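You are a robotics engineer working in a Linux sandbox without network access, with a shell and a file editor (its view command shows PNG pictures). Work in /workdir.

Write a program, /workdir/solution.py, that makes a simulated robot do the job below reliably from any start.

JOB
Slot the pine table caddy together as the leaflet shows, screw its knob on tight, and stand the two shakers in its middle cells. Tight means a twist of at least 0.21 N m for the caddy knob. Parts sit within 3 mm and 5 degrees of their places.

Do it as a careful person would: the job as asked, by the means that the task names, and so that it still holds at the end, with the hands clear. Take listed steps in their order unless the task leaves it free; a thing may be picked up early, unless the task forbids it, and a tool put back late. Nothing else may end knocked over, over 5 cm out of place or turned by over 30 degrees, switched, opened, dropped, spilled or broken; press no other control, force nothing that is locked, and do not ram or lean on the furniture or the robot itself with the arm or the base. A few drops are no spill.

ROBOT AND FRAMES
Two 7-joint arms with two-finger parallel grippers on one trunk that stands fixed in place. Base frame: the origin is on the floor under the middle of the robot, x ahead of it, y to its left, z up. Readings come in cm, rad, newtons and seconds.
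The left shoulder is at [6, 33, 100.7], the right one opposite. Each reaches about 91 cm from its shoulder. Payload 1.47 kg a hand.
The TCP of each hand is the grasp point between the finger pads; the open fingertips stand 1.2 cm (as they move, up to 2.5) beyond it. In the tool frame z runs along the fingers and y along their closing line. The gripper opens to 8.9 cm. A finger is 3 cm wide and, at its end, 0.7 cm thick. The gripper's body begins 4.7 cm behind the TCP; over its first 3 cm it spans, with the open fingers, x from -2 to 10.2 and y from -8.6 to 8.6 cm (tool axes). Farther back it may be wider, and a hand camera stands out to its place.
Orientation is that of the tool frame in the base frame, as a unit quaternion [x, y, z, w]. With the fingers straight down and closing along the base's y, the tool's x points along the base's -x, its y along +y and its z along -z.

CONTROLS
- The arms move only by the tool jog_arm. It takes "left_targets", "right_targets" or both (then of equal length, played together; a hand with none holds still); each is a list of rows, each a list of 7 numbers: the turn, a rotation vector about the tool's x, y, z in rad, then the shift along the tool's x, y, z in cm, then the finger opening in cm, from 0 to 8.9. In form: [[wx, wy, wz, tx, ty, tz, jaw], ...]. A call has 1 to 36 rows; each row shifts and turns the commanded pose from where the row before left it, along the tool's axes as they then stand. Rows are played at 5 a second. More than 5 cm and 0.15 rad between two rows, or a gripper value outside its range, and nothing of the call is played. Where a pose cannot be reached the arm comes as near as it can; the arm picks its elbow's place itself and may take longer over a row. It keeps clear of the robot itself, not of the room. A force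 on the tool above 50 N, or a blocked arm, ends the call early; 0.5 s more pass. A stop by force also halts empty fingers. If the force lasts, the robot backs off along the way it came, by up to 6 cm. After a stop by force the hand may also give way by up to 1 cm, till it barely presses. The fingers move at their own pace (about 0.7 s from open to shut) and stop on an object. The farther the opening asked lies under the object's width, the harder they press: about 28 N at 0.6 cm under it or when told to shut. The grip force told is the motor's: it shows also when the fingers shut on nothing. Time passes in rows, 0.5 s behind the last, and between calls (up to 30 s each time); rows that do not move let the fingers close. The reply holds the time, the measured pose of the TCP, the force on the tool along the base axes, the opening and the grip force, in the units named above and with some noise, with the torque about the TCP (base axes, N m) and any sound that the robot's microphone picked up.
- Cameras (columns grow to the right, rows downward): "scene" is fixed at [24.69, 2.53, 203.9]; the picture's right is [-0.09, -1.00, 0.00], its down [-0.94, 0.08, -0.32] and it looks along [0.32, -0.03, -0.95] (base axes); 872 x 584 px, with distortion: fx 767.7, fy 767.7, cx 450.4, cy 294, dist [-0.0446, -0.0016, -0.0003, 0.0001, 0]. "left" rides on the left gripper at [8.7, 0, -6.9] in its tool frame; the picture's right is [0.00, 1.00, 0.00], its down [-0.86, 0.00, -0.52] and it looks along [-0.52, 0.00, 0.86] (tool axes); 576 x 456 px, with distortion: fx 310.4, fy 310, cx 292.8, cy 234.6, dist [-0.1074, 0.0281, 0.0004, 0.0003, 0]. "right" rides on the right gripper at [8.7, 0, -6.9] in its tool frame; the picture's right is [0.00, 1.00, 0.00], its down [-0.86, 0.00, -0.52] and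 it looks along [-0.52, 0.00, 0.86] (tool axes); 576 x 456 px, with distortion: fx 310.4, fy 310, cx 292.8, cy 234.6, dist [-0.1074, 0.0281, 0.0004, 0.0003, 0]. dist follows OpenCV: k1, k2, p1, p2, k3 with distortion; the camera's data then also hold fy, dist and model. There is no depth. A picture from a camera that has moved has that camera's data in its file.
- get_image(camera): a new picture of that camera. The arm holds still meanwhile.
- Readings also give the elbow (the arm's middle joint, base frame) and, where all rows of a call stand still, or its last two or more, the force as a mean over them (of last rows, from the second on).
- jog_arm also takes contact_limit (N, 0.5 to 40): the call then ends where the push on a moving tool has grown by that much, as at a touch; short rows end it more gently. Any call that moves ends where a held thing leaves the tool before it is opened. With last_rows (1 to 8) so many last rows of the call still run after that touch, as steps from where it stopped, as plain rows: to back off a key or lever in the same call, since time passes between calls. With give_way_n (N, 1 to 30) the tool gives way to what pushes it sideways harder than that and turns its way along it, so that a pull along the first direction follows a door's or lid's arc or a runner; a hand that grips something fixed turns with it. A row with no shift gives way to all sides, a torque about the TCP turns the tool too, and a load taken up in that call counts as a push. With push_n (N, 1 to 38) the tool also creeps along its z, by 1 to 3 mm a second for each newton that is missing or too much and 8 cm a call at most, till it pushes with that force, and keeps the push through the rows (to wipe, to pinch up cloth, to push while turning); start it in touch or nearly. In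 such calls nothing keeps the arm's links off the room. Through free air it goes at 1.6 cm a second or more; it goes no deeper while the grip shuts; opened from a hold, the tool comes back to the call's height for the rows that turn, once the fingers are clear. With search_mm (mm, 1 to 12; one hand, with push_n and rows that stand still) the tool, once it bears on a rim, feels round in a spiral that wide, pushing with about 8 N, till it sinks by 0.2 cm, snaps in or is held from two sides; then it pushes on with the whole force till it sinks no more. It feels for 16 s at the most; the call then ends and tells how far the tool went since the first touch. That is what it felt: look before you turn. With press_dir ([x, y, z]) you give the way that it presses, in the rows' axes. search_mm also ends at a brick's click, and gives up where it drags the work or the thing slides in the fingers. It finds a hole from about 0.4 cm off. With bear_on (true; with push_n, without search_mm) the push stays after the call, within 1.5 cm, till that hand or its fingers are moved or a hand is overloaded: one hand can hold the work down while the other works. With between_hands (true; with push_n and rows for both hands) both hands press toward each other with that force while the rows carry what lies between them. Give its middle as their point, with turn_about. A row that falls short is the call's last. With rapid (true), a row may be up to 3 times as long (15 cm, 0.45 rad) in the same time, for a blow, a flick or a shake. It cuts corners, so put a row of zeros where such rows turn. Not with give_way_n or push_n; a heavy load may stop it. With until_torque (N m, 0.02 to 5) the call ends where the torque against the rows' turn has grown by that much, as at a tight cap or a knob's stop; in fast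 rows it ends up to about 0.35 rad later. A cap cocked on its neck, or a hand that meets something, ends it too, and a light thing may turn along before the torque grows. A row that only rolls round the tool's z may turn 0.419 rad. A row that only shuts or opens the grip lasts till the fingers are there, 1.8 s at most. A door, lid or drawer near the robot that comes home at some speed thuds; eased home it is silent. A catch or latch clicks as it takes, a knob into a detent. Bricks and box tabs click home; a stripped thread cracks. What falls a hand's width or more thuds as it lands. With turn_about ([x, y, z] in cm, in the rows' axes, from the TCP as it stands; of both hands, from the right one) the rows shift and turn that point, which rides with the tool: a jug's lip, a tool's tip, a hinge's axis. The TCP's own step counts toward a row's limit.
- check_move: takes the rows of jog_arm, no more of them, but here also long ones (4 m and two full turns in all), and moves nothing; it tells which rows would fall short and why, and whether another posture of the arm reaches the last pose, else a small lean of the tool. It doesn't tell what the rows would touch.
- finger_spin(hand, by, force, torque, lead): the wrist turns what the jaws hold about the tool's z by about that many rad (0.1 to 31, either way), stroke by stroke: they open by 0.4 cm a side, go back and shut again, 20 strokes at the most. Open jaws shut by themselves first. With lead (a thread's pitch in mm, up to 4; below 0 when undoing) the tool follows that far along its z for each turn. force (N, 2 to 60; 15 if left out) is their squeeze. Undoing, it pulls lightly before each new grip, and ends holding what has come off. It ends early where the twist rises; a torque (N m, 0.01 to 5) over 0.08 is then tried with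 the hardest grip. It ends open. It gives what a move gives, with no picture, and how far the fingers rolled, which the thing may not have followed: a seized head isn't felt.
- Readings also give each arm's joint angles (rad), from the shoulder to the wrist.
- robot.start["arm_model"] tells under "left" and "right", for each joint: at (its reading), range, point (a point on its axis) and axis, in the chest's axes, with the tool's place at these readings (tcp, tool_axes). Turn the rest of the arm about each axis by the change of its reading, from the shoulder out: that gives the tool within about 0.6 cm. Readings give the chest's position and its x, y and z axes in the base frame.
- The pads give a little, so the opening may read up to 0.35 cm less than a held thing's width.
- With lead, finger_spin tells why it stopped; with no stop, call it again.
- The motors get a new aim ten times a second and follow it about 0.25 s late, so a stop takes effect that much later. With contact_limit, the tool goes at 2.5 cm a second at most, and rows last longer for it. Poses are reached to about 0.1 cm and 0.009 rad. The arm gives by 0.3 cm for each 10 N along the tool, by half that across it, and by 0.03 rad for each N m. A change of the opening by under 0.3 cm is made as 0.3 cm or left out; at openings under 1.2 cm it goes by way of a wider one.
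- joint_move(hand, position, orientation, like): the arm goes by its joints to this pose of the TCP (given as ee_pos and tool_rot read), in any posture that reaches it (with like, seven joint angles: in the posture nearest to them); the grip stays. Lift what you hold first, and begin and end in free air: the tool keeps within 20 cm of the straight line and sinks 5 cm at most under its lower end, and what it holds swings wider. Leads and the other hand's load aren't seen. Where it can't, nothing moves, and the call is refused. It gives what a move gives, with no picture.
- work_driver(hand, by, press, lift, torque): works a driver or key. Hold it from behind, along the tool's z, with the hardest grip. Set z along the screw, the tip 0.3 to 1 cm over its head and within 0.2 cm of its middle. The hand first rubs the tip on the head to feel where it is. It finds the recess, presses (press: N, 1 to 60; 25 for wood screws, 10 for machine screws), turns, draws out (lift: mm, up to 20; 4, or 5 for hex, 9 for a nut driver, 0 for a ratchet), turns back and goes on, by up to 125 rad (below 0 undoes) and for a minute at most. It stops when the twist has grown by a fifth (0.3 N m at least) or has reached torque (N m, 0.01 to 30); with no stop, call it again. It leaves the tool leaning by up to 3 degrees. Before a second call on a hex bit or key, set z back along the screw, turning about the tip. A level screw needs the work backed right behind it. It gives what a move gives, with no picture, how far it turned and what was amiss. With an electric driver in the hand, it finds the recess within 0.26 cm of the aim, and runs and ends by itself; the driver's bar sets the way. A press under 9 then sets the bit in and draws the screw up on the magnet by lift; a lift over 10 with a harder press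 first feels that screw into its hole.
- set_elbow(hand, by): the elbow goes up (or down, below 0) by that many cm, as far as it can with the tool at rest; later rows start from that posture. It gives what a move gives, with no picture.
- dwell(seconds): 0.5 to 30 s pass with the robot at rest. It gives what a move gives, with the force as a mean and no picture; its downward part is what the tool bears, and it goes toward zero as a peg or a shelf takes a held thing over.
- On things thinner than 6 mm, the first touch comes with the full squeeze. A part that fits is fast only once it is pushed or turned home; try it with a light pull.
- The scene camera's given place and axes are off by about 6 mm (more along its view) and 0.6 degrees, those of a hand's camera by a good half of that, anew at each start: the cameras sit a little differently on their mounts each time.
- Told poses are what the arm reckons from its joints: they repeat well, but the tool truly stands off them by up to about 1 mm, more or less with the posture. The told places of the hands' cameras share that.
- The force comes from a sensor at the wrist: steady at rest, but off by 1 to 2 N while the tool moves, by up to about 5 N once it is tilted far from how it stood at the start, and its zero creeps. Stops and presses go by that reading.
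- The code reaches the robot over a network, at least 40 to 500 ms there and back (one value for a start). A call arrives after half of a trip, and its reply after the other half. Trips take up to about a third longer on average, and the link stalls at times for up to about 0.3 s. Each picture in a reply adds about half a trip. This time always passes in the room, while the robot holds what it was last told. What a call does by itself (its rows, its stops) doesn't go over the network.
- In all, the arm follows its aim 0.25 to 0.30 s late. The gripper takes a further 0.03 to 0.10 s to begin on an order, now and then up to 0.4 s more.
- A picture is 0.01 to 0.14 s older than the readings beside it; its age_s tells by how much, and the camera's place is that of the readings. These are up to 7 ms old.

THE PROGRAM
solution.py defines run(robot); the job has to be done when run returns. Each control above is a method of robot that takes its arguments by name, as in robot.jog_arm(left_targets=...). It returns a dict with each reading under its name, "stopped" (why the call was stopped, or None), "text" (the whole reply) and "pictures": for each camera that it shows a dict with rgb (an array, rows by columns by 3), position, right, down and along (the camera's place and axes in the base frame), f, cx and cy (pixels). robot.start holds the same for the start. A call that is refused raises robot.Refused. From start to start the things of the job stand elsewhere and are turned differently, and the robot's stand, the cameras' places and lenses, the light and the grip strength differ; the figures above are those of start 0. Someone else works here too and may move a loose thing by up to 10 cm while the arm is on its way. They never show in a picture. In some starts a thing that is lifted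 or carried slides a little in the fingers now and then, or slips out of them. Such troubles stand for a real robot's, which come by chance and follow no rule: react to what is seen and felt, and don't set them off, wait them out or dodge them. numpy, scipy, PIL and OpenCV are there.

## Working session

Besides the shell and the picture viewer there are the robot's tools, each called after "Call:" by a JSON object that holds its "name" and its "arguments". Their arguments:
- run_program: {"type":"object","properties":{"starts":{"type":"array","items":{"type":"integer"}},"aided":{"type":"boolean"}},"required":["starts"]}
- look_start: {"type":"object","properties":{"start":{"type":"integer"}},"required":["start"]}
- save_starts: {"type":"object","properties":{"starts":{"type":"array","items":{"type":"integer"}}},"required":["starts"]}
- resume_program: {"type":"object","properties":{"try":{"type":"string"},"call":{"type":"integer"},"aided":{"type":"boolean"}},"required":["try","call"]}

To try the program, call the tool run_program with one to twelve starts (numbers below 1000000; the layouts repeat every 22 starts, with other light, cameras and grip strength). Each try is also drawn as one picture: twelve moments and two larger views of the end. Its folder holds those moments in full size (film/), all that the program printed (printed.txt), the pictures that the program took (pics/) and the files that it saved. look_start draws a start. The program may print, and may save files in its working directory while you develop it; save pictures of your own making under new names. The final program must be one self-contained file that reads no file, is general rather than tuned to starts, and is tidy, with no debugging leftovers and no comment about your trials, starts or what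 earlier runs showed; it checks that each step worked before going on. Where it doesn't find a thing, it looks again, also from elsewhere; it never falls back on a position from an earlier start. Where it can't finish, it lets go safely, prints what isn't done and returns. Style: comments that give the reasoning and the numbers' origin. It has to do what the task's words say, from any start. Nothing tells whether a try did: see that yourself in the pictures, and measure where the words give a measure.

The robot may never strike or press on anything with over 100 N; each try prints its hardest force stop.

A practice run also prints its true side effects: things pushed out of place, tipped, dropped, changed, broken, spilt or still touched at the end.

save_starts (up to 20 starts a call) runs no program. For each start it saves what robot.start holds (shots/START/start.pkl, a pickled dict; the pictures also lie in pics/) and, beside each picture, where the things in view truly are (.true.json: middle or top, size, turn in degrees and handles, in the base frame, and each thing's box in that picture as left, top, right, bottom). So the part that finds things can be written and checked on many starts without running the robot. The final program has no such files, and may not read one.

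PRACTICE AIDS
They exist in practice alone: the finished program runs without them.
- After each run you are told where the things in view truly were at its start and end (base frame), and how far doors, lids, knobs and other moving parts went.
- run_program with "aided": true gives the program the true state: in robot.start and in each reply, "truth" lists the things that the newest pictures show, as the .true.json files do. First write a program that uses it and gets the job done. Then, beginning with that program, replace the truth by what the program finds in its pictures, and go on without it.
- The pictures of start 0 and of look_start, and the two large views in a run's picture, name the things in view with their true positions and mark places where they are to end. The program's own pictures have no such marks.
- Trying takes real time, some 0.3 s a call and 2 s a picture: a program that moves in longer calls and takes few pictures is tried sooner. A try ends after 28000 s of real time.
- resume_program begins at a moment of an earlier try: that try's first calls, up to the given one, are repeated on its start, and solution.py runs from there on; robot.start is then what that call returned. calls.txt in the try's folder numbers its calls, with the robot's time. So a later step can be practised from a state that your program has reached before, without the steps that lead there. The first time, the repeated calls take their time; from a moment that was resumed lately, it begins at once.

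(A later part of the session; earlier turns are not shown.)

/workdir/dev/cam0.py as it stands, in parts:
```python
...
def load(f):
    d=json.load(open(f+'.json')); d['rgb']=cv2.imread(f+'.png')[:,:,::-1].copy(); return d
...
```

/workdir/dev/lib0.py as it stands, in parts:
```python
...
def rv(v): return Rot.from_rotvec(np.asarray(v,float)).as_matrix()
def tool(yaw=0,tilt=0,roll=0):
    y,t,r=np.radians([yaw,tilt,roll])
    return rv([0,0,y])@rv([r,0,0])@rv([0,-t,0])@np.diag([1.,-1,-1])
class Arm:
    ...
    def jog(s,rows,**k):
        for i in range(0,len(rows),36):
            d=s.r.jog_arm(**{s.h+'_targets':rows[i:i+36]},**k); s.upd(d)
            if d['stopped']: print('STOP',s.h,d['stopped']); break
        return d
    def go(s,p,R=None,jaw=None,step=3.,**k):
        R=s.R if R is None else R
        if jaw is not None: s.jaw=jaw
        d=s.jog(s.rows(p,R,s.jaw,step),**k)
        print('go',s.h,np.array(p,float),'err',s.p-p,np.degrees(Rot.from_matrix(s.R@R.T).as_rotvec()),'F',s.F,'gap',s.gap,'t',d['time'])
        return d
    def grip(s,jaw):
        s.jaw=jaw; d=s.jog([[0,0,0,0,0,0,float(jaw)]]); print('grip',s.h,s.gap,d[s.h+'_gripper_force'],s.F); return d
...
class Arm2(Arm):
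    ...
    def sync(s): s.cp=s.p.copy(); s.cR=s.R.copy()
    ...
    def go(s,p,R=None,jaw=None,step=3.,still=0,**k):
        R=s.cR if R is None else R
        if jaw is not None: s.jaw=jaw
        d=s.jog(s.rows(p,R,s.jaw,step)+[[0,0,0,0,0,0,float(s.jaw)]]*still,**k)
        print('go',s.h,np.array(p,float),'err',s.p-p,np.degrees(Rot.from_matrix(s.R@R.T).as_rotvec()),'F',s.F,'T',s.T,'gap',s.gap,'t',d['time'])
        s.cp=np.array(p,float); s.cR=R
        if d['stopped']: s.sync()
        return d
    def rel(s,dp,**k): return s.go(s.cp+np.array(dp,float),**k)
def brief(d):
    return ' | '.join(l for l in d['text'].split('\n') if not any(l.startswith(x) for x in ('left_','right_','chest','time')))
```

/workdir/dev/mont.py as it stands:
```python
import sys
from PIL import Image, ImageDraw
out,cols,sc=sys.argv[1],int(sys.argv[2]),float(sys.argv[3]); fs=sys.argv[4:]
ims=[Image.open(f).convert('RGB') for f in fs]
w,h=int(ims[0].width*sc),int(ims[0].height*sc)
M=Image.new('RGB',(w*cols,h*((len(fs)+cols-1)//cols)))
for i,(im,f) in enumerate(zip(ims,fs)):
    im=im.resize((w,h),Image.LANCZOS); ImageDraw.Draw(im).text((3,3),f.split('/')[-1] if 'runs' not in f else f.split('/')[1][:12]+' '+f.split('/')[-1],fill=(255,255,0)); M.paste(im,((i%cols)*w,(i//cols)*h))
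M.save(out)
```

```bash
cd /workdir; cat src/40_scene.py; cat dev/t3.py dev/t1.py dev/vis.py dev/data.py
```

```text
# ---------------------------------------------------------------- what is where

UPRIGHT = vec(0.5, 0.5, 0.15, 0, 0, 3 * DEG)      # how far a fit may move a thing that stands
LOOSE = vec(0.5, 0.5, 0.5, 6 * DEG, 6 * DEG, 6 * DEG)
ARM_ERROR = vec(0.05, 0.05, 0.05, 0.001, 0.001, 0.001)
MOUNT_ERROR = vec(0.4, 0.4, 0.5, 0.007, 0.007, 0.007)


def is_turned(body):
    return isinstance(body.shapes[0], Turned)


def lean(body):
    return angle_between(body.world().R[:, 2], EZ)


class Scene:
    """The program's belief about the table, kept up to date from pictures."""

    def __init__(self):
        self.mat = Body("cutting board", MAT)
        self.floor = new_floor()
        self.long_rack, long_boards = new_rack("long rack", 19, 15.6, [
            ("side rail", SIDE_RAIL, -6), ("side rail", SIDE_RAIL, 0), ("middle rail", MIDDLE_RAIL, 6)])
        self.short_rack, self.cross_boards = new_rack("short rack", 11, 19.2, [
            ("cross board", CROSS_BOARD, y) for y in (7.8, 2.6, -2.6, -7.8)])
        self.side_rails, self.middle_rail = long_boards[:2], long_boards[2]
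        self.boards = long_boards + self.cross_boards
        self.knob = new_knob()
        self.shakers = [new_shaker("salt shaker", "white"), new_shaker("pepper shaker", "dark")]
        self.known = []     # the bodies that have been found

    def top(self):
        """Height of the cutting board's top."""
        return self.mat.t[2]

    def family(self, body):
        """A body and all that rides with it."""
        return [b for b in dict.fromkeys([body, *self.boards, self.knob, *self.shakers])
                if body in b.chain()]

    def besides(self, bodies):
        return [b for b in self.known if b not in bodies]

    def find_mat(self, views):
        """The green rectangle; the height at which it has its true size is its height."""
        green = []
        for view in views:
            plan = Plan(view)
            green.append(plan.map(75.0, "green") > 0.5)
        mask = cv2.morphologyEx(np.any(green, 0).astype(np.uint8), cv2.MORPH_OPEN, np.ones((3, 3)))
        # Things that stand on the board cut its green into pieces, so join these first.
        _, labels, stats, _ = cv2.connectedComponentsWithStats(cv2.dilate(mask, np.ones((15, 15))))
        if len(stats) < 2:
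            return False
        i, j = np.nonzero(mask * (labels == 1 + np.argmax(stats[1:, cv2.CC_STAT_AREA])))
        corners = cv2.boxPoints(cv2.minAreaRect(np.c_[Plan.X[i], Plan.Y[j]].astype(np.float32)))
        short, long = sorted([corners[1] - corners[0], corners[2] - corners[1]], key=np.linalg.norm)
        scale = np.linalg.norm(short) / 33
        if not (0.8 < scale < 1.25 and abs(np.linalg.norm(long) - 72) < 12):
            return False
        eye = np.mean([v.camera().t for v in views], 0)
        self.mat.put(Frame(eye + (np.r_[corners.mean(0), 75.0] - eye) / scale,
                           spin(wrap(heading(short), np.pi))))
        self.known = [self.mat]
        sweep(views, [self.mat], [], self.mat, {1: (2, 0.2), 2: (2.4, 0.2)})
        return fit(views, [self.mat], [], {self.mat: UPRIGHT * 3})[self.mat][0] > 0.3

    def rests(self, body):
        """The ways a body may rest on the table, each as (pose about the origin, yaws to try)."""
        top = self.top()
        if not is_turned(body):
            period = np.pi if body is not self.long_rack else 2 * np.pi
            return [(Frame(EZ * top), np.arange(0, period, 4 * DEG))]
        upright = [(Frame(EZ * z), [0.0]) for z in (top, top - MAT_THICK)]
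        side = rot(EY * np.pi / 2)
        lying = Frame(EZ * (top - MAT_THICK / 2 + body.high[0]) - side @ body.pivot, side)
        return upright + [(lying, np.arange(0, 2 * np.pi, 10 * DEG))]

    def settle(self, body, views, wide=1.0):
        """Fit one body and what rides with it to the views; returns how well it shows (0 to 1)."""
        group = self.family(body)
        others = self.besides(group)
        if lean(body) < 30 * DEG:
            turn = {} if is_turned(body) else {5: (3 * DEG, 0.75 * DEG)}
            lift = {2: (0.6 * wide, 0.2)} if is_turned(body) else {}
            sweep(views, group, others, body, {0: (wide, 0.125), 1: (wide, 0.125), **lift, **turn}, 24)
            free = UPRIGHT * [1, 1, 3 if is_turned(body) else 1, 1, 1, 1]
        else:
            shifts = {k: (wide, 0.125) for k in range(3)}
            sweep(views, group, others, body, shifts, 24)
            sweep(views, group, others, body, {0: (0.4, 0.2), 1: (0.4, 0.2), 3: (15 * DEG, 3 * DEG),
                                               4: (15 * DEG, 3 * DEG)})
            free = LOOSE
        scores = fit(views, group, others, {body: free}, (2, 1.2, 0.8))
        return self.judge(group, scores, views)

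    def judge(self, group, scores, views):
        """One figure for edges and colours together; things that are really there get over 0.4."""
        seen = sum(scores[b][1] for b in group)
        edges = sum(scores[b][0] * scores[b][1] for b in group) / (seen + 10)
        shown = [b for b in group if scores[b][1] > 0.15 * seen and b.patches] or group
        colour = np.mean([colour_match(views, b, self.known) for b in shown])
        return edges * ramp(colour, 0.15, 0.6)

    def overlaps(self, body):
        """Whether the body would be inside another thing."""
        points = body.world().out(np.vstack([p for _, p, _ in body.patches] + [body.pivot]))
        return any(b.distance(points).min() < -0.5 for b in self.besides(self.family(body)))

    def find(self, body, views, checks=()):
        """Search the views for a body. The best few places are fitted, also to the `checks`."""
        before, group = (body.world(), body.parent), self.family(body)
        plans, results = [Plan(v) for v in views], []
        for rest, yaws in self.rests(body):
            body.put(rest)
            places = sorted((hit for plan in plans for hit in plan.search(group, yaws, 3)),
                            key=lambda hit: -hit[0])
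            for score, place in places[:4]:
                body.put(place @ rest)
                if score > 0.7 * places[0][0] and not self.overlaps(body):
                    results.append((self.settle(body, [*views, *checks], 0.6), body.world()))
        score, pose = max(results, key=lambda r: r[0], default=(0, None))
        if score < 0.3:
            body.put(*before)
            return 0.0
        body.put(pose)
        self.known += [b for b in group if b not in self.known]
        return score
exec(open('/workdir/dev/vis.py').read())
CAL=pickle.load(open('/workdir/dev/cal005.pkl','rb'))
for s in [int(a) for a in sys.argv[1:]] or CAL:
    L=log(f'005_start{s}'); m={'left':Frame(),'right':Frame()}; Vs=[mkview(v,m[v['hand']]) for v in L[:10]]
    T={}
    for v in L:
        for t in v['truth']: T[t['name']]=t
    S=Scene(); t0=time.time(); out=[s,S.find_mat(Vs[:2])]
    def rep(b,n,q):
        t=T.get(n); 
        return '%s q%.2f %s'%(n.split()[0]+n.split()[1][0],q,(b.middle()-t['centre'])[:2].round(1) if t else '?')+(' lean%.0f/%d'%(lean(b)/DEG,t['tilt']) if is_turned(b) else '')
    out.append((S.mat.middle()-T['green cutting board']['centre']).round(1))
    for b,n in ((S.floor,'caddy floor'),(S.long_rack,'long board rack'),(S.short_rack,'short board rack')):
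        out.append(rep(b,n,S.find(b,Vs[:2])))
    for h,i in (('left',0),('right',1)): m[h].put(Frame(*CAL[s][0][i][:2]))
    t1=time.time()
    for b,n in ((S.shakers[0],'salt shaker'),(S.shakers[1],'pepper shaker'),(S.knob,'caddy knob')):
        out.append(rep(b,n,S.find(b,Vs[:2],Vs[2:4]+Vs[6:8])))
    print(*out,'%.0f+%.0fs'%(t1-t0,time.time()-t1),flush=True)
exec(open('/workdir/dev/vis.py').read())
def calib(run,verbose=True):
    L=log(run); mounts={'left':Frame(),'right':Frame()}
    Vs=[mkview(v,mounts[v['hand']]) for v in L]
    B=truth_bodies(sum([v['truth'] for v in L],[])); T=[Frame(b.t,b.R) for b in B]
    use=[b for b in B if 'shaker' not in b.name]
    t=time.time()
    for V in Vs:
        sweep([V],use,B,V.slack,{2:(1.2,.3),3:(.05,.005),4:(.05,.005)},24)
        q=fit([V],use,B,{V.slack:vec(1,1,1,.03,.03,.03)},(3,1.5))
    free={m:vec(.5,.5,.5,.01,.01,.01) for m in mounts.values()}
    free.update({V.slack:vec(.06,.06,.06,.0015,.0015,.0015) for V in Vs})
    free.update({b:vec(.5,.5,.3,0,0,.03) for b in use})
    q=fit(Vs,use,B,free,(1.5,))
    for V in Vs: V.slack.put(Frame())
    q=fit(Vs,use,B,free,(2,1.2,.8))
    if verbose:
        print(run,'%.1fs'%(time.time()-t),*[(h,m.t,rotvec(m.R)/DEG) for h,m in mounts.items()])
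        print('  slack rms',np.sqrt(np.mean([V.slack.offset_from(Frame())**2 for V in Vs],0))/[1,1,1,DEG,DEG,DEG],'floor',(B[0].t-T[0].t),'mean',np.mean([b.t-t0.t for b,t0 in zip(B,T) if 'rail' in b.name or 'cross' in b.name],0))
    return Vs,B
def rectify(V,F,ur,vr,s):
    a=np.arange(ur[0],ur[1],1/s); b=np.arange(vr[1],vr[0],-1/s); A,Bv=np.meshgrid(a,b)
    uv=V.project(F.out(np.stack([A,Bv,0*A],-1))).astype('f4'); im=cv2.remap(V.rgb.astype('u1'),uv[...,0],uv[...,1],cv2.INTER_CUBIC)
    for x in range(int(np.ceil(ur[0])),int(ur[1])+1):
        X=int(round((x-ur[0])*s)); cv2.putText(im,str(x),(X-5,12),0,.4,(0,255,255),1)
        for y in range(int(np.ceil(vr[0])),int(vr[1])+1):
            Y=int(round((vr[1]-y)*s)); cv2.drawMarker(im,(X,Y),(255,0,255),0,5)
            if x==int(np.ceil(ur[0])): cv2.putText(im,str(y),(2,Y+4),0,.4,(0,255,255),1)
    return im
def facing(V,c,axis):
    n=V.camera().t-c; n=unit(n-axis*(n@axis)); return Frame(c,np.array([axis,np.cross(n,axis),n]).T)
if __name__=='__main__':
    R={}
    for s in (0,1,2,5,9,11,17,18,21): R[s]=calib(f'005_start{s}')
    pickle.dump({s:([(V.mount.t,V.mount.R,V.slack.t,V.slack.R) for V in r[0]],[(b.name,b.t,b.R) for b in r[1]]) for s,r in R.items()},open('/workdir/dev/cal005.pkl','wb'))
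import glob,sys,time
sys.path.insert(0,'/workdir/dev')
for f in sorted(glob.glob('/workdir/src/*.py')): exec(compile(open(f).read(),f,'exec'))
from data import *
np.set_printoptions(precision=3,suppress=True,linewidth=160)
def mkview(v,mount):
    b=Body('hand',gripper_shapes(v['gap']),v['p'],v['R']); V=View(v,mount,[b]); V.d=v; return V
def overlay(V,bodies,others=(),sc=2,crop=None):
    im=cv2.resize(V.rgb.astype('u1'),None,fx=sc,fy=sc,interpolation=cv2.INTER_CUBIC)
    e=Edges(V,bodies,others,4); a=e.agreement()
    for (u,v),x in zip(e.uv,a):
        cv2.circle(im,(int(((u+.5)*sc-.5)*16),int(((v+.5)*sc-.5)*16)),14,(0,0,255) if x>.4 else (255,0,255),-1,cv2.LINE_AA,4)
    if crop is not None:
        c=(V.project(np.array(crop[0],float))*sc).astype(int); w=crop[1]; im=np.pad(im,((w,w),(w,w),(0,0)))[max(c[1],0):max(c[1],0)+2*w,max(c[0],0):max(c[0],0)+2*w]
    return im
SH={'caddy floor':FLOOR,'side rail':SIDE_RAIL,'cross board':CROSS_BOARD,'middle rail':MIDDLE_RAIL,'green cutting board':MAT,'salt shaker':SHAKER,'pepper shaker':SHAKER}
def truth_bodies(ts):
    B=[];seen=set()
    for t in ts:
        k=(t['name'],tuple(np.round(t['centre'],0)))
        if t['name'] not in SH or k in seen or t['tilt']>5 or any(b.name==t['name'] and np.linalg.norm(b.t[:2]-t['centre'][:2])<1 for b in B): continue
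        seen.add(k); g=t['name'].startswith('green')
        B.append(Body(t['name'],SH[t['name']],[*t['centre'][:2],t['foot_top_z'][1 if g else 0]],spin((t['yaw']+90*g)*DEG)))
    return B
import pickle,cv2,glob,numpy as np
def log(run):
    L=pickle.load(open(f'/workdir/runs/{run}/log.pkl','rb'))
    for v in L: v['rgb']=cv2.imdecode(v['rgb'],1)
    return L
def mont(ims,cols,f='/tmp/a.png',sc=1):
    ims=[cv2.resize(np.ascontiguousarray(i),None,fx=sc,fy=sc,interpolation=cv2.INTER_AREA if sc<1 else cv2.INTER_CUBIC) for i in ims]
    while len(ims)%cols: ims.append(ims[0]*0)
    cv2.imwrite(f,np.vstack([np.hstack(ims[i:i+cols]) for i in range(0,len(ims),cols)])[:,:,::-1])
```

```bash
cd /workdir; cat dev/lib0.py dev/e3.py dev/t2.py
```

```text
import numpy as np, cv2, pickle, time
from scipy.spatial.transform import Rotation as Rot
np.set_printoptions(precision=2,suppress=True,linewidth=160)
def rv(v): return Rot.from_rotvec(np.asarray(v,float)).as_matrix()
def tool(yaw=0,tilt=0,roll=0):
    y,t,r=np.radians([yaw,tilt,roll])
    return rv([0,0,y])@rv([r,0,0])@rv([0,-t,0])@np.diag([1.,-1,-1])
class Arm:
    def __init__(s,robot,hand):
        s.r=robot; s.h=hand; m=robot.start['arm_model'][hand]
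        s.at=np.array(m['at']); s.rng=np.array(m['range']); s.c=np.array(robot.start['chest position'])
        s.pt=np.array(m['point'])+s.c; s.ax=np.array(m['axis']); s.ax/=np.linalg.norm(s.ax,axis=1)[:,None]
        s.tcp=np.array(m['tcp'])+s.c; s.R0=np.array(m['tool_axes']).T
        s.jaw=8.9; s.upd(robot.start)
    def upd(s,d):
        s.p=np.array(d[s.h+'_ee_pos']); s.R=Rot.from_quat(d[s.h+'_tool_rot']).as_matrix(); s.q=np.array(d[s.h+'_joint angles'])
        s.F=np.array(d[s.h+'_wrist_force']); s.T=np.array(d[s.h+'_torque']); s.gap=d[s.h+'_finger_gap']; s.last=d
    def fk(s,q):
        R=np.eye(3); t=np.zeros(3); A=[];P=[]
        for i in range(7):
            A.append(R@s.ax[i]); P.append(R@s.pt[i]+t)
            r=rv(s.ax[i]*(q[i]-s.at[i])); t=t+R@(s.pt[i]-r@s.pt[i]); R=R@r
        p=R@s.tcp+t; A=np.array(A)
        return p,R@s.R0,np.vstack([np.cross(A,p-np.array(P)).T,A.T])
    def ik(s,p,R,q=None):
        q=np.array([0,.3,0,1.8,0,1.2,0.]) if q is None else q.copy()
        for i in range(80):
            a,b,J=s.fk(q); e=np.r_[p-a,30*Rot.from_matrix(R@b.T).as_rotvec()]; J[3:]*=30
            d=J.T@np.linalg.solve(J@J.T+4*np.eye(6),e)
            q=np.clip(q+d*min(1,.3/max(1e-9,abs(d).max())),s.rng[:,0],s.rng[:,1])
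            if np.linalg.norm(e)<.01: break
        return q,np.linalg.norm(e)
    def jm(s,p,R):
        q,e=s.ik(np.array(p,float),R)
        d=s.r.joint_move(hand=s.h,position=list(map(float,p)),orientation=Rot.from_matrix(R).as_quat().tolist(),like=q.tolist()); s.upd(d); return d
    def rows(s,p,R,jaw,step=3.,turn=.12):
        w=Rot.from_matrix(s.R.T@R).as_rotvec(); dp=np.array(p)-s.p
        n=int(max(1,np.ceil(np.linalg.norm(dp)/step),np.ceil(np.linalg.norm(w)/turn)))
        return [[*map(float,w/n),*map(float,(s.R@rv(w*i/n)).T@dp/n),float(jaw)] for i in range(n)]
    def jog(s,rows,**k):
        for i in range(0,len(rows),36):
            d=s.r.jog_arm(**{s.h+'_targets':rows[i:i+36]},**k); s.upd(d)
            if d['stopped']: print('STOP',s.h,d['stopped']); break
        return d
    def go(s,p,R=None,jaw=None,step=3.,**k):
        R=s.R if R is None else R
        if jaw is not None: s.jaw=jaw
        d=s.jog(s.rows(p,R,s.jaw,step),**k)
        print('go',s.h,np.array(p,float),'err',s.p-p,np.degrees(Rot.from_matrix(s.R@R.T).as_rotvec()),'F',s.F,'gap',s.gap,'t',d['time'])
        return d
    def grip(s,jaw):
        s.jaw=jaw; d=s.jog([[0,0,0,0,0,0,float(jaw)]]); print('grip',s.h,s.gap,d[s.h+'_gripper_force'],s.F); return d
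    def cam_at(s,c,R):
        return np.array(c,float)-R@np.array([8.7,0,-6.9])
class Arm2(Arm):
    def __init__(s,robot,hand):
        super().__init__(robot,hand); s.sync()
    def sync(s): s.cp=s.p.copy(); s.cR=s.R.copy()
    def jm(s,p,R):
        d=super().jm(p,R); s.cp=np.array(p,float); s.cR=R; return d
    def rows(s,p,R,jaw,step=3.,turn=.12):
        w=Rot.from_matrix(s.cR.T@R).as_rotvec(); dp=np.array(p)-s.cp
        n=int(max(1,np.ceil(np.linalg.norm(dp)/step),np.ceil(np.linalg.norm(w)/turn)))
        return [[*map(float,w/n),*map(float,(s.cR@rv(w*i/n)).T@dp/n),float(jaw)] for i in range(n)]
    def go(s,p,R=None,jaw=None,step=3.,still=0,**k):
        R=s.cR if R is None else R
        if jaw is not None: s.jaw=jaw
        d=s.jog(s.rows(p,R,s.jaw,step)+[[0,0,0,0,0,0,float(s.jaw)]]*still,**k)
        print('go',s.h,np.array(p,float),'err',s.p-p,np.degrees(Rot.from_matrix(s.R@R.T).as_rotvec()),'F',s.F,'T',s.T,'gap',s.gap,'t',d['time'])
        s.cp=np.array(p,float); s.cR=R
        if d['stopped']: s.sync()
        return d
    def rel(s,dp,**k): return s.go(s.cp+np.array(dp,float),**k)
def brief(d):
    return ' | '.join(l for l in d['text'].split('\n') if not any(l.startswith(x) for x in ('left_','right_','chest','time')))
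def run(robot):
    import builtins; pr=builtins.print; globals()['print']=lambda *a,**k:None
    L=Arm2(robot,'left'); Rr=Arm2(robot,'right'); log=[]
    def shot(A,tag):
        d=robot.get_image(camera=A.h); p=dict(d['pictures'][A.h]); p.update(hand=A.h,tag=tag,truth=d['truth'],p=A.p,R=A.R,gap=A.gap,keys=list(d.keys())); 
        p['rgb']=cv2.imencode('.png',p['rgb'])[1]; log.append(p); return d['truth']
    T={}
    def aim(A,target,yaw,tilt,dist,tag):
        R=tool(yaw,tilt); c=np.array(target)-dist*(R@np.array([-.515,0,.857])); A.go(A.cam_at(c,R),R,step=4,still=2); return shot(A,tag)
    L.jm(L.cam_at([60,28,118],tool(0,31)),tool(0,31)); Rr.jm(Rr.cam_at([60,-16,118],tool(0,31)),tool(0,31))
    for A in (L,Rr):
        A.go(A.cp,still=2)
        for t in shot(A,'survey'): T[t['name']]=t
    f=np.array(T['caddy floor']['centre']); f[2]=76
    for A,s,home in ((L,1,[50,40,105]),(Rr,-1,[50,-40,105])):
        (Rr if A is L else L).go([50,-s*40,105],tool(0,20),step=4)
        az=np.degrees(np.arctan2(f[1]-33*s,f[0]-6)); e=rv([0,0,np.radians(az)])[:,0]
        c=f-e*14; c[2]=96
        for yaw,tilt in ((0,50),(0,15),(-80,15),(80,15)):
            A.go(c+(np.array([0,0,3]) if yaw else 0),tool(az+yaw,tilt) if not yaw else tool(az,25)@rv([0,0,-np.radians(yaw)]),step=4,still=2); shot(A,'cal')
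        A.go(c,tool(az,25),step=4)
    for n in ('caddy knob','pepper shaker','salt shaker'):
        if n not in T: pr('missing',n); continue
        c=np.array(T[n]['centre']); A,s=(L,1) if c[1]>8 else (Rr,-1)
        (Rr if A is L else L).go([50,-s*40,105],tool(0,20),step=4)
        az=np.degrees(np.arctan2(c[1]-33*s,c[0]-6))
        aim(A,c,az,31,25,n); aim(A,c,az,65,23,n)
    pickle.dump(log,open('log.pkl','wb'))
__name__='x'; exec(open('/workdir/dev/t1.py').read())
CAL=pickle.load(open('/workdir/dev/cal005.pkl','rb'))
def loadcal(s):
    Vs=[mkview(v,Frame(c[0],c[1])) for v,c in zip(log(f'005_start{s}'),CAL[s][0])]
    for V,c in zip(Vs,CAL[s][0]): V.slack.put(Frame(c[2],c[3]))
    return Vs,[Body(n,SH[n],t,R) for n,t,R in CAL[s][1]]
def lathe_truth(Vs,B,name):
    t=[t for V in Vs for t in V.d['truth'] if t['name']==name][0]; c=np.array(t['centre']); use=[V for V in Vs if V.d['tag']==name]
    H=t['size'][2]; best=None
    for yaw in (np.arange(0,360,10) if t['tilt']>5 else [0]):
        R=spin(yaw*DEG)@rot(EY*t['tilt']*DEG); b=Body(name,KNOB if 'knob' in name else SHAKER,c-R[:,2]*H/2,R)
        q=fit(use,[b],B,{},(1,))[b]
        if best is None or q[0]>best[0]: best=(q[0],b)
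    b=best[1]; o=[x for x in B if x.name!=name]; q=fit(use,[b],o,{b:vec(.3,.3,.3,.1,.1,0)*([1]*6 if t['tilt']>5 else [1,1,1,0,0,0])})[b]
    return b,use,o,q,c
```

View /workdir/start0/pics/000_scene.png

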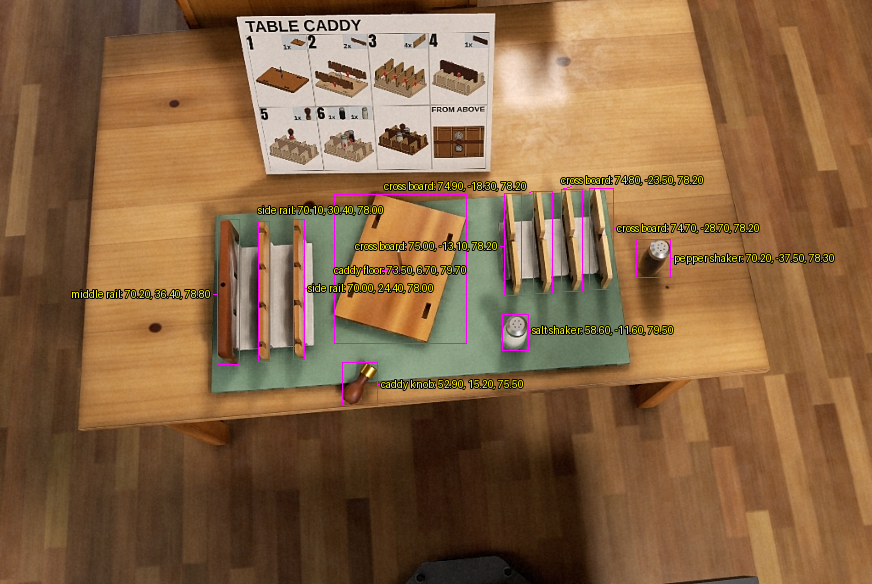

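```bash
cd /workdir; cat dev/e2.py; cat runs/004_start12/calls.txt | head -100; ls runs/004_start12/pics; python3 - <<'E'
import json
d=json.load(open('/workdir/shots/12/pics/000_scene.true.json')) if True else 0
print(json.dumps(d)[:3000])
E
```

```text
def run(robot):
    L=Arm2(robot,'left'); Rr=Arm2(robot,'right')
    def shot(c):
        return robot.get_image(camera=c)
    def truth(name,c='scene'):
        return [t for t in shot(c)['truth'] if t['name']==name]
    L.jm([55,35,100],tool(0,20)); Rr.jm([55,-25,100],tool(0,20))
    Rr.go([59.7,-1.4,95],tool(0,0),jaw=6,still=2); shot('right'); Rr.go([59.7,-1.4,83.5],still=2); Rr.grip(0); Rr.rel([0,0,2]); Rr.go([55,-14,85.5]); Rr.rel([0,0,-2.3],step=.5,contact_limit=3); Rr.grip(6); Rr.rel([0,0,12]); Rr.go([55,-25,100],tool(0,20))
    L.go([74,9,95],tool(-20,20),jaw=3); L.go([74,9,82],step=2,still=2); L.grip(0); L.rel([0,0,1.5]); L.go([62.5,10,83.5],still=2); L.rel([0,0,-1.8],step=.5,contact_limit=4); L.grip(3); L.rel([0,0,12])
    L.go([62,10,95],tool(0,31),jaw=8.9,still=2); f=truth('caddy floor','left')[0]; print(f)
    for yaw,t,p in [(-60,31,[62,10,95]),(-120,20,[60,12,93]),(60,20,[60,12,93]),(0,0,[66,10,93])]:
        L.go(p,tool(yaw,t),still=2); shot('left')
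    c=np.array([*f['centre'][:2],0]); fy=f['yaw']; u=rv([0,0,np.radians(fy)])[:,0]; v=rv([0,0,np.radians(fy)])[:,1]; Z=np.array([0,0,1.])
    def insert(A,p,R,lift):
        A.go(p+Z*10,R); A.go(p+Z*lift,still=2); shot(A.h); shot('right' if A is L else 'left')
        d=A.go(p-Z*.3,step=.4,contact_limit=6); print(brief(d)); print('REACHED',A.p-p)
        A.grip(3); A.rel([0,0,10],still=1); print([(t['name'],t['centre'],t['yaw'],t['tilt']) for t in shot(A.h)['truth']])
    for y,s in [(29,1),(35,-1)]:
        L.go([69,y,92],tool(0,20),jaw=3.5); L.go([69,y,80.3],step=2,still=2); L.grip(0); L.go([69,y,90.5])
        insert(L,c+s*6.8*v+Z*(80.3-.4),tool(fy,20),1.8)
    L.go([55,35,100],tool(0,20))
    for y,s in [(-8.4,-10.2),(-13.6,-3.4),(-18.8,3.4),(-24,10.2)]:
        Rr.go([74.5,y,92],tool(0,28),jaw=3.5); Rr.go([74.5,y,80.7],step=2,still=2); Rr.grip(0); Rr.go([74.5,y,91.5])
        insert(Rr,c+s*u+Z*(80.7+.6),tool(fy+90,28),5.3)
    Rr.go([55,-25,100],tool(0,20))
    L.go([69,41,92],tool(0,20),jaw=3.5); L.go([69,41,81.7],step=2,still=2); L.grip(0); L.go([69,41,93])
    p=c+Z*(81.7+.6); L.go(p+Z*11,tool(fy,20)); insert(L,p,tool(fy,20),9.6)
    L.go([62,10,98],tool(0,31),jaw=8.9,still=2); shot('left')
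    L.go([55,35,100],tool(0,20))
    k=truth('caddy knob')[0]; print(k)
    for yaw,t,p in [(0,31,[55,-23.6,88]),(-62,0,[56,-23.6,88]),(-62,-10,[56,-23.6,84]),(-120,10,[56,-23.6,86])]:
        Rr.go(p,tool(yaw,t),jaw=8.9,still=2); shot('right')
1 3.6 s joint_move
2 7.0 s joint_move
3 10.0 s jog_arm
4 10.2 s get_image
5 12.4 s jog_arm
6 14.4 s jog_arm
7 15.6 s jog_arm
8 17.4 s jog_arm
9 19.4 s jog_arm
10 20.7 s jog_arm
11 22.3 s jog_arm
12 23.9 s jog_arm
13 27.1 s jog_arm
14 29.7 s jog_arm
15 31.1 s jog_arm
16 32.9 s jog_arm
17 35.0 s jog_arm
18 36.9 s jog_arm
19 38.3 s jog_arm
20 39.9 s jog_arm
21 41.9 s jog_arm
22 42.2 s get_image
23 46.2 s jog_arm
24 46.4 s get_image
25 49.6 s jog_arm
26 49.9 s get_image
27 56.6 s jog_arm
28 56.9 s get_image
29 60.2 s jog_arm
30 60.5 s get_image
31 63.6 s jog_arm
32 66.8 s jog_arm
33 68.2 s jog_arm
34 69.8 s jog_arm
35 73.5 s jog_arm
36 75.3 s jog_arm
37 75.6 s get_image
38 76.0 s get_image
39 78.3 s jog_arm
40 79.5 s jog_arm
41 81.3 s jog_arm
42 81.6 s get_image
43 85.5 s jog_arm
44 88.0 s jog_arm
45 89.4 s jog_arm
46 91.0 s jog_arm
47 94.7 s jog_arm
48 96.5 s jog_arm
49 96.8 s get_image
50 97.2 s get_image
51 99.4 s jog_arm
52 100.6 s jog_arm
53 102.4 s jog_arm
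54 102.7 s get_image
55 106.5 s jog_arm
56 109.2 s jog_arm
57 111.6 s jog_arm
58 113.0 s jog_arm
59 114.7 s jog_arm
60 117.9 s jog_arm
61 119.5 s jog_arm
62 119.7 s get_image
63 120.2 s get_image
64 123.2 s jog_arm
65 124.4 s jog_arm
66 126.3 s jog_arm
67 126.5 s get_image
68 129.9 s jog_arm
69 132.3 s jog_arm
70 133.7 s jog_arm
71 135.4 s jog_arm
72 138.5 s jog_arm
73 140.1 s jog_arm
74 140.4 s get_image
75 140.8 s get_image
76 144.3 s jog_arm
77 145.6 s jog_arm
78 147.4 s jog_arm
79 147.7 s get_image
80 151.8 s jog_arm
81 155.0 s jog_arm
82 156.4 s jog_arm
83 158.2 s jog_arm
84 161.8 s jog_arm
85 163.4 s jog_arm
86 163.7 s get_image
87 164.1 s get_image
88 167.3 s jog_arm
89 168.8 s jog_arm
90 170.7 s jog_arm
91 171.0 s get_image
92 174.3 s jog_arm
93 177.6 s jog_arm
94 179.0 s jog_arm
95 180.6 s jog_arm
96 183.4 s jog_arm
97 185.0 s jog_arm
98 185.3 s get_image
99 185.7 s get_image
100 189.2 s jog_arm
000_left.json
000_left.png
000_right.json
000_right.png
000_scene.json
000_scene.png
005_right.json
005_right.png
028_left.json
028_left.png
031_left.json
031_left.png
033_left.json
033_left.png
036_left.json
036_left.png
038_left.json
038_left.png
048_left.json
048_left.png
049_right.json
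049_right.png
054_left.json
054_left.png
063_left.json
063_left.png
064_right.json
064_right.png
069_left.json
069_left.png
080_right.json
080_right.png
081_left.json
081_left.png
086_right.json
086_right.png
094_right.json
094_right.png
095_left.json
095_left.png
100_right.json
100_right.png
109_right.json
109_right.png
110_left.json
110_left.png
115_right.json
115_right.png
123_right.json
123_right.png
124_left.json
124_left.png
129_right.json
129_right.png
139_left.json
139_left.png
140_right.json
140_right.png
145_left.json
145_left.png
147_left.json
147_left.png
149_scene.json
149_scene.png
151_right.json
151_right.png
153_right.json
153_right.png
155_right.json
155_right.png
157_right.json
157_right.png
{"time_s": 0.0, "things": [{"name": "caddy floor", "centre": [74.0, 9.0, 79.7], "size": [24.0, 17.0, 10.1], "yaw": -90.0, "tilt": 0, "foot_top_z": [74.7, 84.8], "box": [347, 193, 496, 294]}, {"name": "side rail", "centre": [69.0, 35.0, 78.0], "size": [24.0, 0.8, 5.6], "yaw": 0.0, "tilt": 0, "foot_top_z": [75.2, 80.8], "box": [248, 194, 269, 344]}, {"name": "side rail", "centre": [69.0, 29.0, 78.0], "size": [24.0, 0.8, 5.6], "yaw": 0.0, "tilt": 0, "foot_top_z": [75.2, 80.8], "box": [287, 193, 304, 343]}, {"name": "cross board", "centre": [74.5, -8.4, 78.2], "size": [17.0, 0.8, 6.0], "yaw": 0.0, "tilt": 0, "foot_top_z": [75.2, 81.2], "box": [522, 177, 535, 288]}, {"name": "cross board", "centre": [74.5, -13.6, 78.2], "size": [17.0, 0.8, 6.0], "yaw": 0.0, "tilt": 0, "foot_top_z": [75.2, 81.2], "box": [553, 177, 568, 287]}, {"name": "cross board", "centre": [74.5, -18.8, 78.2], "size": [17.0, 0.8, 6.0], "yaw": 0.0, "tilt": 0, "foot_top_z": [75.2, 81.2], "box": [584, 177, 602, 287]}, {"name": "cross board", "centre": [74.5, -24.0, 78.2], "size": [17.0, 0.8, 6.0], "yaw":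 0.0, "tilt": 0, "foot_top_z": [75.2, 81.2], "box": [614, 176, 635, 286]}, {"name": "middle rail", "centre": [69.0, 41.0, 78.8], "size": [24.0, 1.4, 7.2], "yaw": 0.0, "tilt": 0, "foot_top_z": [75.2, 82.4], "box": [204, 190, 237, 346]}, {"name": "salt shaker", "centre": [59.7, -1.4, 79.5], "size": [4.0, 4.0, 9.6], "yaw": -142.0, "tilt": 0, "foot_top_z": [74.7, 84.3], "box": [474, 301, 501, 338]}, {"name": "pepper shaker", "centre": [65.7, -30.5, 78.3], "size": [4.0, 4.0, 9.6], "yaw": -33.0, "tilt": 0, "foot_top_z": [73.5, 83.1], "box": [650, 263, 688, 302]}, {"name": "caddy knob", "centre": [56.3, -23.6, 76.1], "size": [3.1, 3.1, 7.2], "yaw": 118.0, "tilt": 86, "foot_top_z": [74.3, 77.9], "box": [604, 326, 651, 361]}]}
```

```bash
cd /workdir; tail -n +115 runs/004_start12/calls.txt | tr '\n' ';'; echo; tail -n 32 runs/004_start12/printed.txt | cut -c1-700; python3 - <<'E'
import pickle,numpy as np
d=pickle.load(open('/workdir/shots/12/start.pkl','rb'))
print(d.keys())
for h in ('left','right'): print(d['arm_model'][h])
E
```

```text
115 212.7 s jog_arm;116 214.5 s jog_arm;117 214.8 s get_image;118 218.9 s jog_arm;119 219.2 s get_image;120 221.9 s jog_arm;121 222.2 s get_image;122 224.6 s jog_arm;123 224.9 s get_image;124 228.2 s jog_arm;125 228.5 s get_image;126 230.3 s jog_arm;127 230.5 s get_image;128 233.7 s jog_arm;129 234.0 s get_image;
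go right [ 74.5 -24.   91.5] err [-0.05 -0.06  0.3 ] [-0.25 -0.02  0.06] F [ 0.2 -0.3 -1. ] T [ 0.02 -0.02  0.01] gap 0.8 t 180.6
go right [62.5 -0.3 91.3] err [ 0.   -0.06  0.21] [-0.22 -0.13 -0.06] F [-0.2 -0.3 -0.8] T [ 0.04 -0.06  0.02] gap 0.8 t 183.4
go right [62.5 -0.3 86.6] err [-0.09 -0.09  0.18] [-0.25 -0.13  0.06] F [ 0.  -0.3 -1. ] T [ 0.04 -0.05  0.03] gap 0.8 t 185.0
STOP right stopped in row 13 (right hand): the force on the tool changed by as much as was asked; the commanded pose now lies on the row's line, as far along as the tool got
go right [62.5 -0.3 81. ] err [-0.09 -0.09  1.73] [-0.22 -0.02 -0.06] F [ 0.   0.1 -1.6] T [ 0.06  0.06 -0.01] gap 0.8 t 189.2
right joints allow a turn about the tool's z of: [2.967, -4.363] | stopped in row 13 (right hand): the force on the tool changed by as much as was asked; the commanded pose now lies on the row's line, as far along as the tool got
REACHED [-0.09 -0.09  1.43]
grip right 3.01 0.1 [ 0.  -0.3 -0.5]
go right [62.41 -0.39 92.73] err [-0.01 -0.06  0.14] [0. 0. 0.] F [ 0.  -0.2 -0.8] T [ 0.02 -0.06  0.01] gap 3.01 t 192.2
[('caddy floor', [62.3, 9.8, 79.7], -90.0, 0), ('side rail', [55.7, 9.7, 77.9], -90.0, 5), ('side rail', [69.3, 9.7, 77.9], -90.0, 4), ('cross board', [62.8, 19.9, 80.3], 0.0, 8), ('cross board', [62.5, 13.2, 80.0], 0.0, 1), ('cross board', [62.5, 6.4, 80.0], 0.0, 0), ('cross board', [62.5, -0.4, 79.9], 0.0, 0), ('middle rail', [69.0, 41.0, 78.8], 0.0, 0), ('salt shaker', [55.1, -14.0, 79.5], -142.0, 0), ('pepper shaker', [65.7, -30.5, 78.3], -33.0, 0), ('caddy knob', [56.3, -23.6, 76.1], 119.0, 86), ('green cutting board', [69.0, 9.0, 74.1], -90.0, 0), ('short board rack', [74.5, -16.4, 75.7], -89.0, 0), ('long board rack', [69.0, 35.0, 75.7], -90.0, 0), ('leaflet', [96.7, 11.5, 86.8], -90.
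go right [ 55. -25. 100.] err [-0.04 -0.04  0.09] [ 0.11 -0.15  0.02] F [ 0.2 -0.2 -0.6] T [0.01 0.   0.  ] gap 3.01 t 195.3
go left [69. 41. 92.] err [ 0.15 -0.1  -0.03] [-0.07  0.08 -0.25] F [ 0.1  0.  -0.3] T [ 0.01  0.02 -0.02] gap 3.47 t 197.5
go left [69.  41.  81.7] err [ 0.12 -0.13  0.03] [ 0.15 -0.04 -0.21] F [ 0.  -0.1 -0.3] T [0.03 0.   0.  ] gap 3.47 t 199.9
grip left 1.41 27.1 [ 0.1  0.6 -0.3]
go left [69. 41. 93.] err [ 0.12 -0.12  0.07] [ 0.04  0.08 -0.23] F [-0.4  0.2 -1.7] T [ 0.   -0.07 -0.01] gap 1.41 t 203.0
go left [62.5  9.9 93.3] err [ 0.04 -0.06 -0.04] [ 0.04 -0.11 -0.15] F [ 0.2  0.6 -1.4] T [-0.06  0.01 -0.02] gap 1.41 t 206.6
go left [62.5  9.9 92.3] err [-0.03 -0.12 -0.03] [ 0.05 -0.09 -0.07] F [-0.1  0.1 -1. ] T [ 0.   -0.01  0.01] gap 1.41 t 207.6
go left [62.5  9.9 91.9] err [ 0.   -0.06 -0.03] [ 0.05 -0.09 -0.07] F [ 0.2  0.1 -1.3] T [-0.02  0.03 -0.01] gap 1.41 t 209.0
STOP left stopped in row 4 (left hand): the force on the tool changed by as much as was asked; the commanded pose now lies on the row's line, as far along as the tool got
go left [62.5  9.9 82. ] err [ 0.09 -0.09  9.33] [ 0.05 -0.09 -0.07] F [ 0.5  0.3 -0.2] T [ 0.01  0.05 -0.01] gap 1.41 t 211.4
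left joints allow a turn about the tool's z of: [2.269, -4.538] | stopped in row 4 (left hand): the force on the tool changed by as much as was asked; the commanded pose now lies on the row's line, as far along as the tool got
REACHED [ 0.09 -0.09  9.03]
grip left 2.96 0.5 [ 0.6  0.3 -0.3]
go left [ 62.59   9.81 101.33] err [-0.09  0.11  0.01] [-0.01 -0.01 -0.08] F [-0.1  0.1 -0.4] T [-0.02  0.    0.  ] gap 2.96 t 214.5
[('caddy floor', [62.3, 9.8, 79.7], -90.0, 0), ('side rail', [55.6, 9.8, 77.9], -90.0, 0), ('side rail', [69.2, 9.7, 77.9], -90.0, 0), ('cross board', [62.4, 19.9, 79.1], 0.0, 2), ('cross board', [62.4, 13.2, 79.1], 0.0, 0), ('cross board', [62.4, 6.4, 79.1], 0.0, 0), ('cross board', [62.4, -0.4, 79.1], 0.0, 1), ('middle rail', [67.0, 9.8, 82.8], -88.0, 90), ('salt shaker', [55.1, -14.0, 79.5], -142.0, 0), ('pepper shaker', [65.7, -30.5, 78.3], -33.0, 0), ('caddy knob', [56.3, -23.6, 76.1], 119.0, 86), ('green cutting board', [69.0, 9.0, 74.1], -90.0, 0), ('short board rack', [74.5, -16.4, 75.7], -89.0, 0), ('long board rack', [69.0, 35.0, 75.7], -90.0, 0), ('leaflet', [96.7, 11.5, 86.8], -9
go left [62. 10. 98.] err [-0.04  0.02 -0.01] [ 0.09  0.04 -0.33] F [ 0.   0.  -0.3] T [ 0.02 -0.01 -0.01] gap 8.88 t 218.9
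go left [ 55.  35. 100.] err [-0.06  0.06  0.08] [-0.05 -0.04 -0.36] F [0.  0.4 0.1] T [-0.06  0.01 -0.05] gap 8.88 t 221.9
{'name': 'caddy knob', 'centre': [56.3, -23.6, 76.1], 'size': [3.1, 3.1, 7.2], 'yaw': 119.0, 'tilt': 86, 'foot_top_z': [74.3, 77.9]}
go right [ 55.  -23.6  88. ] err [ 0.02 -0.03  0.08] [ 0.11 -0.1   0.03] F [ 0.  -0.2 -0.6] T [ 0.02 -0.05  0.01] gap 8.88 t 224.6
go right [ 56.  -23.6  88. ] err [ 0.07 -0.02  0.09] [-0.26  0.02 -0.1 ] F [ 0.  -0.2  0. ] T [0.02 0.   0.  ] gap 8.88 t 228.2
go right [ 56.  -23.6  84. ] err [ 0.08 -0.06  0.14] [-0.19 -0.12  0.01] F [ 0.1 -0.2 -0.2] T [0.02 0.01 0.  ] gap 8.88 t 230.3
go right [ 56.  -23.6  86. ] err [ 0.05 -0.07  0.09] [ 0.18  0.03 -0.14] F [ 0.2 -0.1  0.1] T [ 0.02  0.02 -0.01] gap 8.88 t 233.7
dict_keys(['stopped', 'text', 'time', 'left_ee_pos', 'left_tool_rot', 'left_wrist_force', 'left_torque', 'left_finger_gap', 'left_gripper_force', 'left_joint angles', 'left_elbow', 'right_ee_pos', 'right_tool_rot', 'right_wrist_force', 'right_torque', 'right_finger_gap', 'right_gripper_force', 'right_joint angles', 'right_elbow', 'chest position', 'chest axes', 'pictures', 'arm_model'])
{'at': [1.11265, -0.39811, -0.42534, 2.07991, -0.16197, 1.42942, -2.40087], 'range': [[-3.05433, 3.05433], [-2.02458, 2.05949], [-3.05433, 3.05433], [-0.05236, 3.15905], [-3.05433, 3.05433], [-1.65806, 3.10669], [-3.05433, 3.05433]], 'point': [[6.0, 33.0, 0.0], [6.0, 33.0, 0.0], [0.98, 43.19, 27.01], [4.87, 40.19, 28.86], [31.54, 17.52, 31.61], [31.54, 17.52, 31.61], [37.15, 12.39, 21.91]], 'axis': [[0.0, 0.0, -1.0], [0.8969, 0.4422, 0.0], [0.1715, -0.3477, -0.9218], [0.6488, 0.744, -0.16], [-0.7309, 0.6677, 0.1409], [0.6744, 0.7383, -0.0004], [0.0002, 0.0003, 1.0]], 'slides': [False, False, False, False, False, False, False], 'tcp':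 [37.15, 12.39, 6.93], 'tool_axes': [[-1.0, -0.0004, 0.0002], [-0.0004, 1.0, -0.0003], [-0.0002, -0.0003, -1.0]]}
{'at': [-0.78994, -0.25499, 0.00576, 1.90346, 0.00175, 1.49295, 2.35585], 'range': [[-3.05433, 3.05433], [-2.02458, 2.05949], [-3.05433, 3.05433], [-0.05236, 3.15905], [-3.05433, 3.05433], [-1.65806, 3.10669], [-3.05433, 3.05433]], 'point': [[6.0, -33.0, 0.0], [6.0, -33.0, 0.0], [0.8, -27.75, 28.35], [4.4, -31.34, 29.68], [29.0, -55.88, 34.75], [29.0, -55.88, 34.75], [34.38, -61.24, 25.05]], 'axis': [[0.0, 0.0, 1.0], [0.7103, 0.7039, 0.0], [-0.1775, 0.1791, 0.9677], [0.7063, 0.7079, -0.0015], [0.7057, -0.7043, -0.0776], [0.7064, 0.7078, 0.0003], [0.0004, 0.0001, -1.0]], 'slides': [False, False, False, False, False, False, False], 'tcp': [34.39, -61.24, 10.07], 'tool_axes': [[-1.0, -0.0013, -0.0004], [-0.0013, 1.0, 0.0001], [0.0004, 0.0001, -1.0]]}
```

```bash
cd /workdir; sed -n 98,118p runs/004_start12/calls.txt | tr '\n' ';'; echo; python3 dev/mont.py /tmp/a.png 3 0.8 runs/004_start12/pics/{139_left,140_right,147_left,151_right,153_right,157_right}.png
```

```text
98 185.3 s get_image;99 185.7 s get_image;100 189.2 s jog_arm;101 190.4 s jog_arm;102 192.2 s jog_arm;103 192.6 s get_image;104 195.3 s jog_arm;105 197.5 s jog_arm;106 199.9 s jog_arm;107 201.3 s jog_arm;108 203.0 s jog_arm;109 206.6 s jog_arm;110 207.6 s jog_arm;111 209.0 s jog_arm;112 209.3 s get_image;113 209.7 s get_image;114 211.4 s jog_arm;115 212.7 s jog_arm;116 214.5 s jog_arm;117 214.8 s get_image;118 218.9 s jog_arm;
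```

View /tmp/a.png

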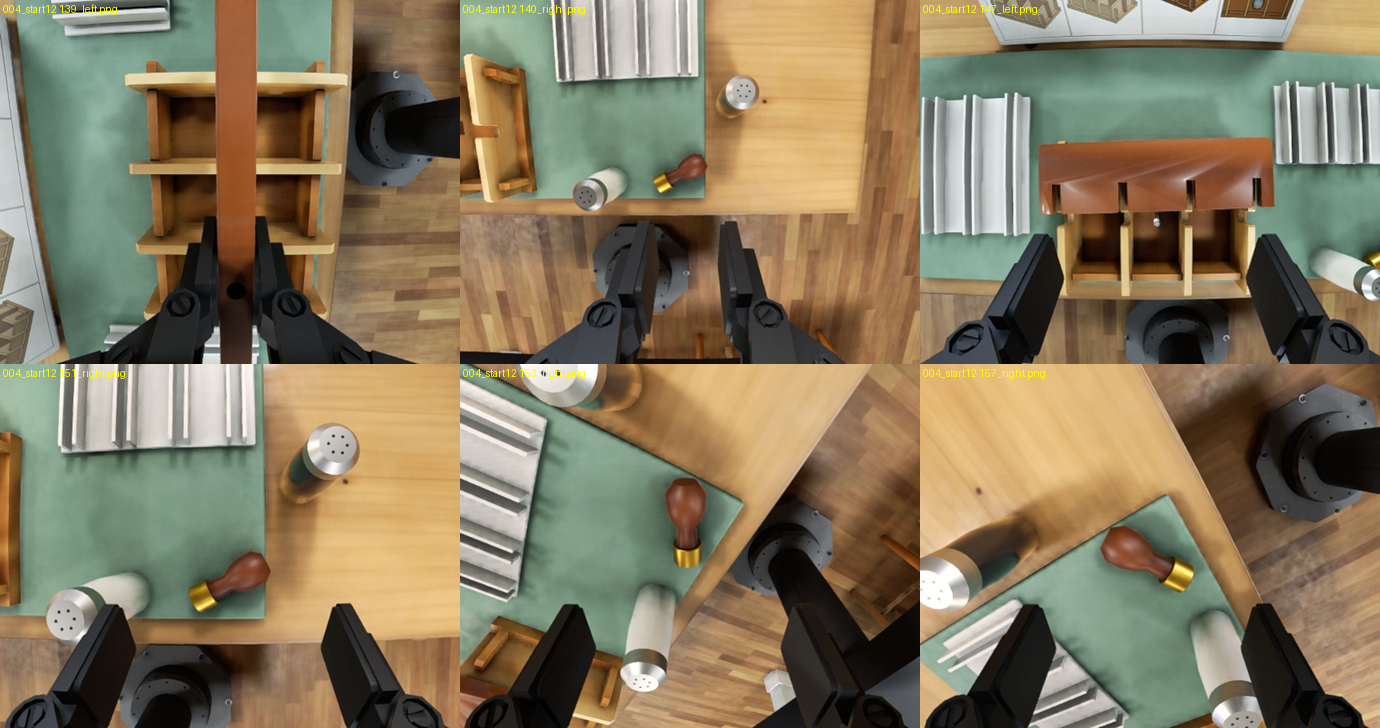

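```bash
cd /workdir; python3 - <<'E'
import pickle
d=pickle.load(open('/workdir/shots/12/start.pkl','rb'))
open('dev/am12.py','w').write('AM='+repr(d['arm_model'])+'\n')
E
cat > dev/e4.py <<'E'
def run(robot):
    print(list(robot.start.keys()))
    robot.start.setdefault('arm_model',AM)
    L=Arm2(robot,'left'); Rr=Arm2(robot,'right')
    def tr(c,*names):
        print([(t['name'],t['centre'],t['yaw'],t['tilt']) for t in robot.get_image(camera=c)['truth'] if any(n in t['name'] for n in names)])
    Z=np.array([0,0,1.])
    Rr.go([64.5,-.4,90],tool(0,10),jaw=0)
    for y in (-.4,6.4,13.2):
        Rr.go([65.5,y,88]); d=Rr.go([65.5,y,84],step=.5,contact_limit=8); Rr.rel([0,0,3])
    Rr.go([55,-25,100],tool(0,20),jaw=8.9)
    L.go([65.5,19.9,90],tool(0,10),jaw=0); L.go([65.5,19.9,84],step=.5,contact_limit=8); L.rel([0,0,8]); tr('left','cross','floor','side')
    L.go([69,41,92],tool(0,20),jaw=3.5); L.go([69,41,81.7],step=2,still=2); L.grip(0); L.go([69,41,93])
    L.go([62.4,9.8,93],tool(-90,20)); L.go([62.4,9.8,91.9],still=2); tr('left','middle','floor')
    d=L.go([62.4,9.8,89.5],step=.3,contact_limit=2.5); print(brief(d))
    if d['stopped']:
        d=L.jog([[0,0,0,0,0,0,0.]]*5,push_n=6,search_mm=4,press_dir=(L.cR.T@-Z).tolist()); print(brief(d),L.p,L.F); L.sync()
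    d=L.go([L.cp[0],L.cp[1],81.9],step=.5,contact_limit=8); print(brief(d)); tr('left','middle','floor')
    if L.p[2]>84: return
    L.grip(3.5); L.rel([0,0,10]); tr('left','middle','floor','cross'); L.go([55,35,100],tool(0,20))
    a=rv([0,0,np.radians(-62)])[:,0]; g=np.array([56.3,-23.6,0])+a*2.0
    R=tool(-62,-10); Rr.go(g+Z*88,R,jaw=6); Rr.go(g+Z*77.5+a*.2,R,step=2,still=2); tr('right','knob'); Rr.grip(0); Rr.rel([0,0,14],still=2); tr('right','knob')
    Rr.go([56,-24,92],tool(0,80),step=3,still=2); tr('right','knob')
    Rr.go([57,-23,82]); d=Rr.go([57,-23,79],step=.3,contact_limit=2); print(brief(d)); tr('right','knob'); Rr.grip(6); tr('right','knob'); Rr.rel([-4,0,8],still=2); tr('right','knob')
E
cat dev/lib0.py dev/am12.py dev/e4.py > solution.py
```

```text
(no output)
```

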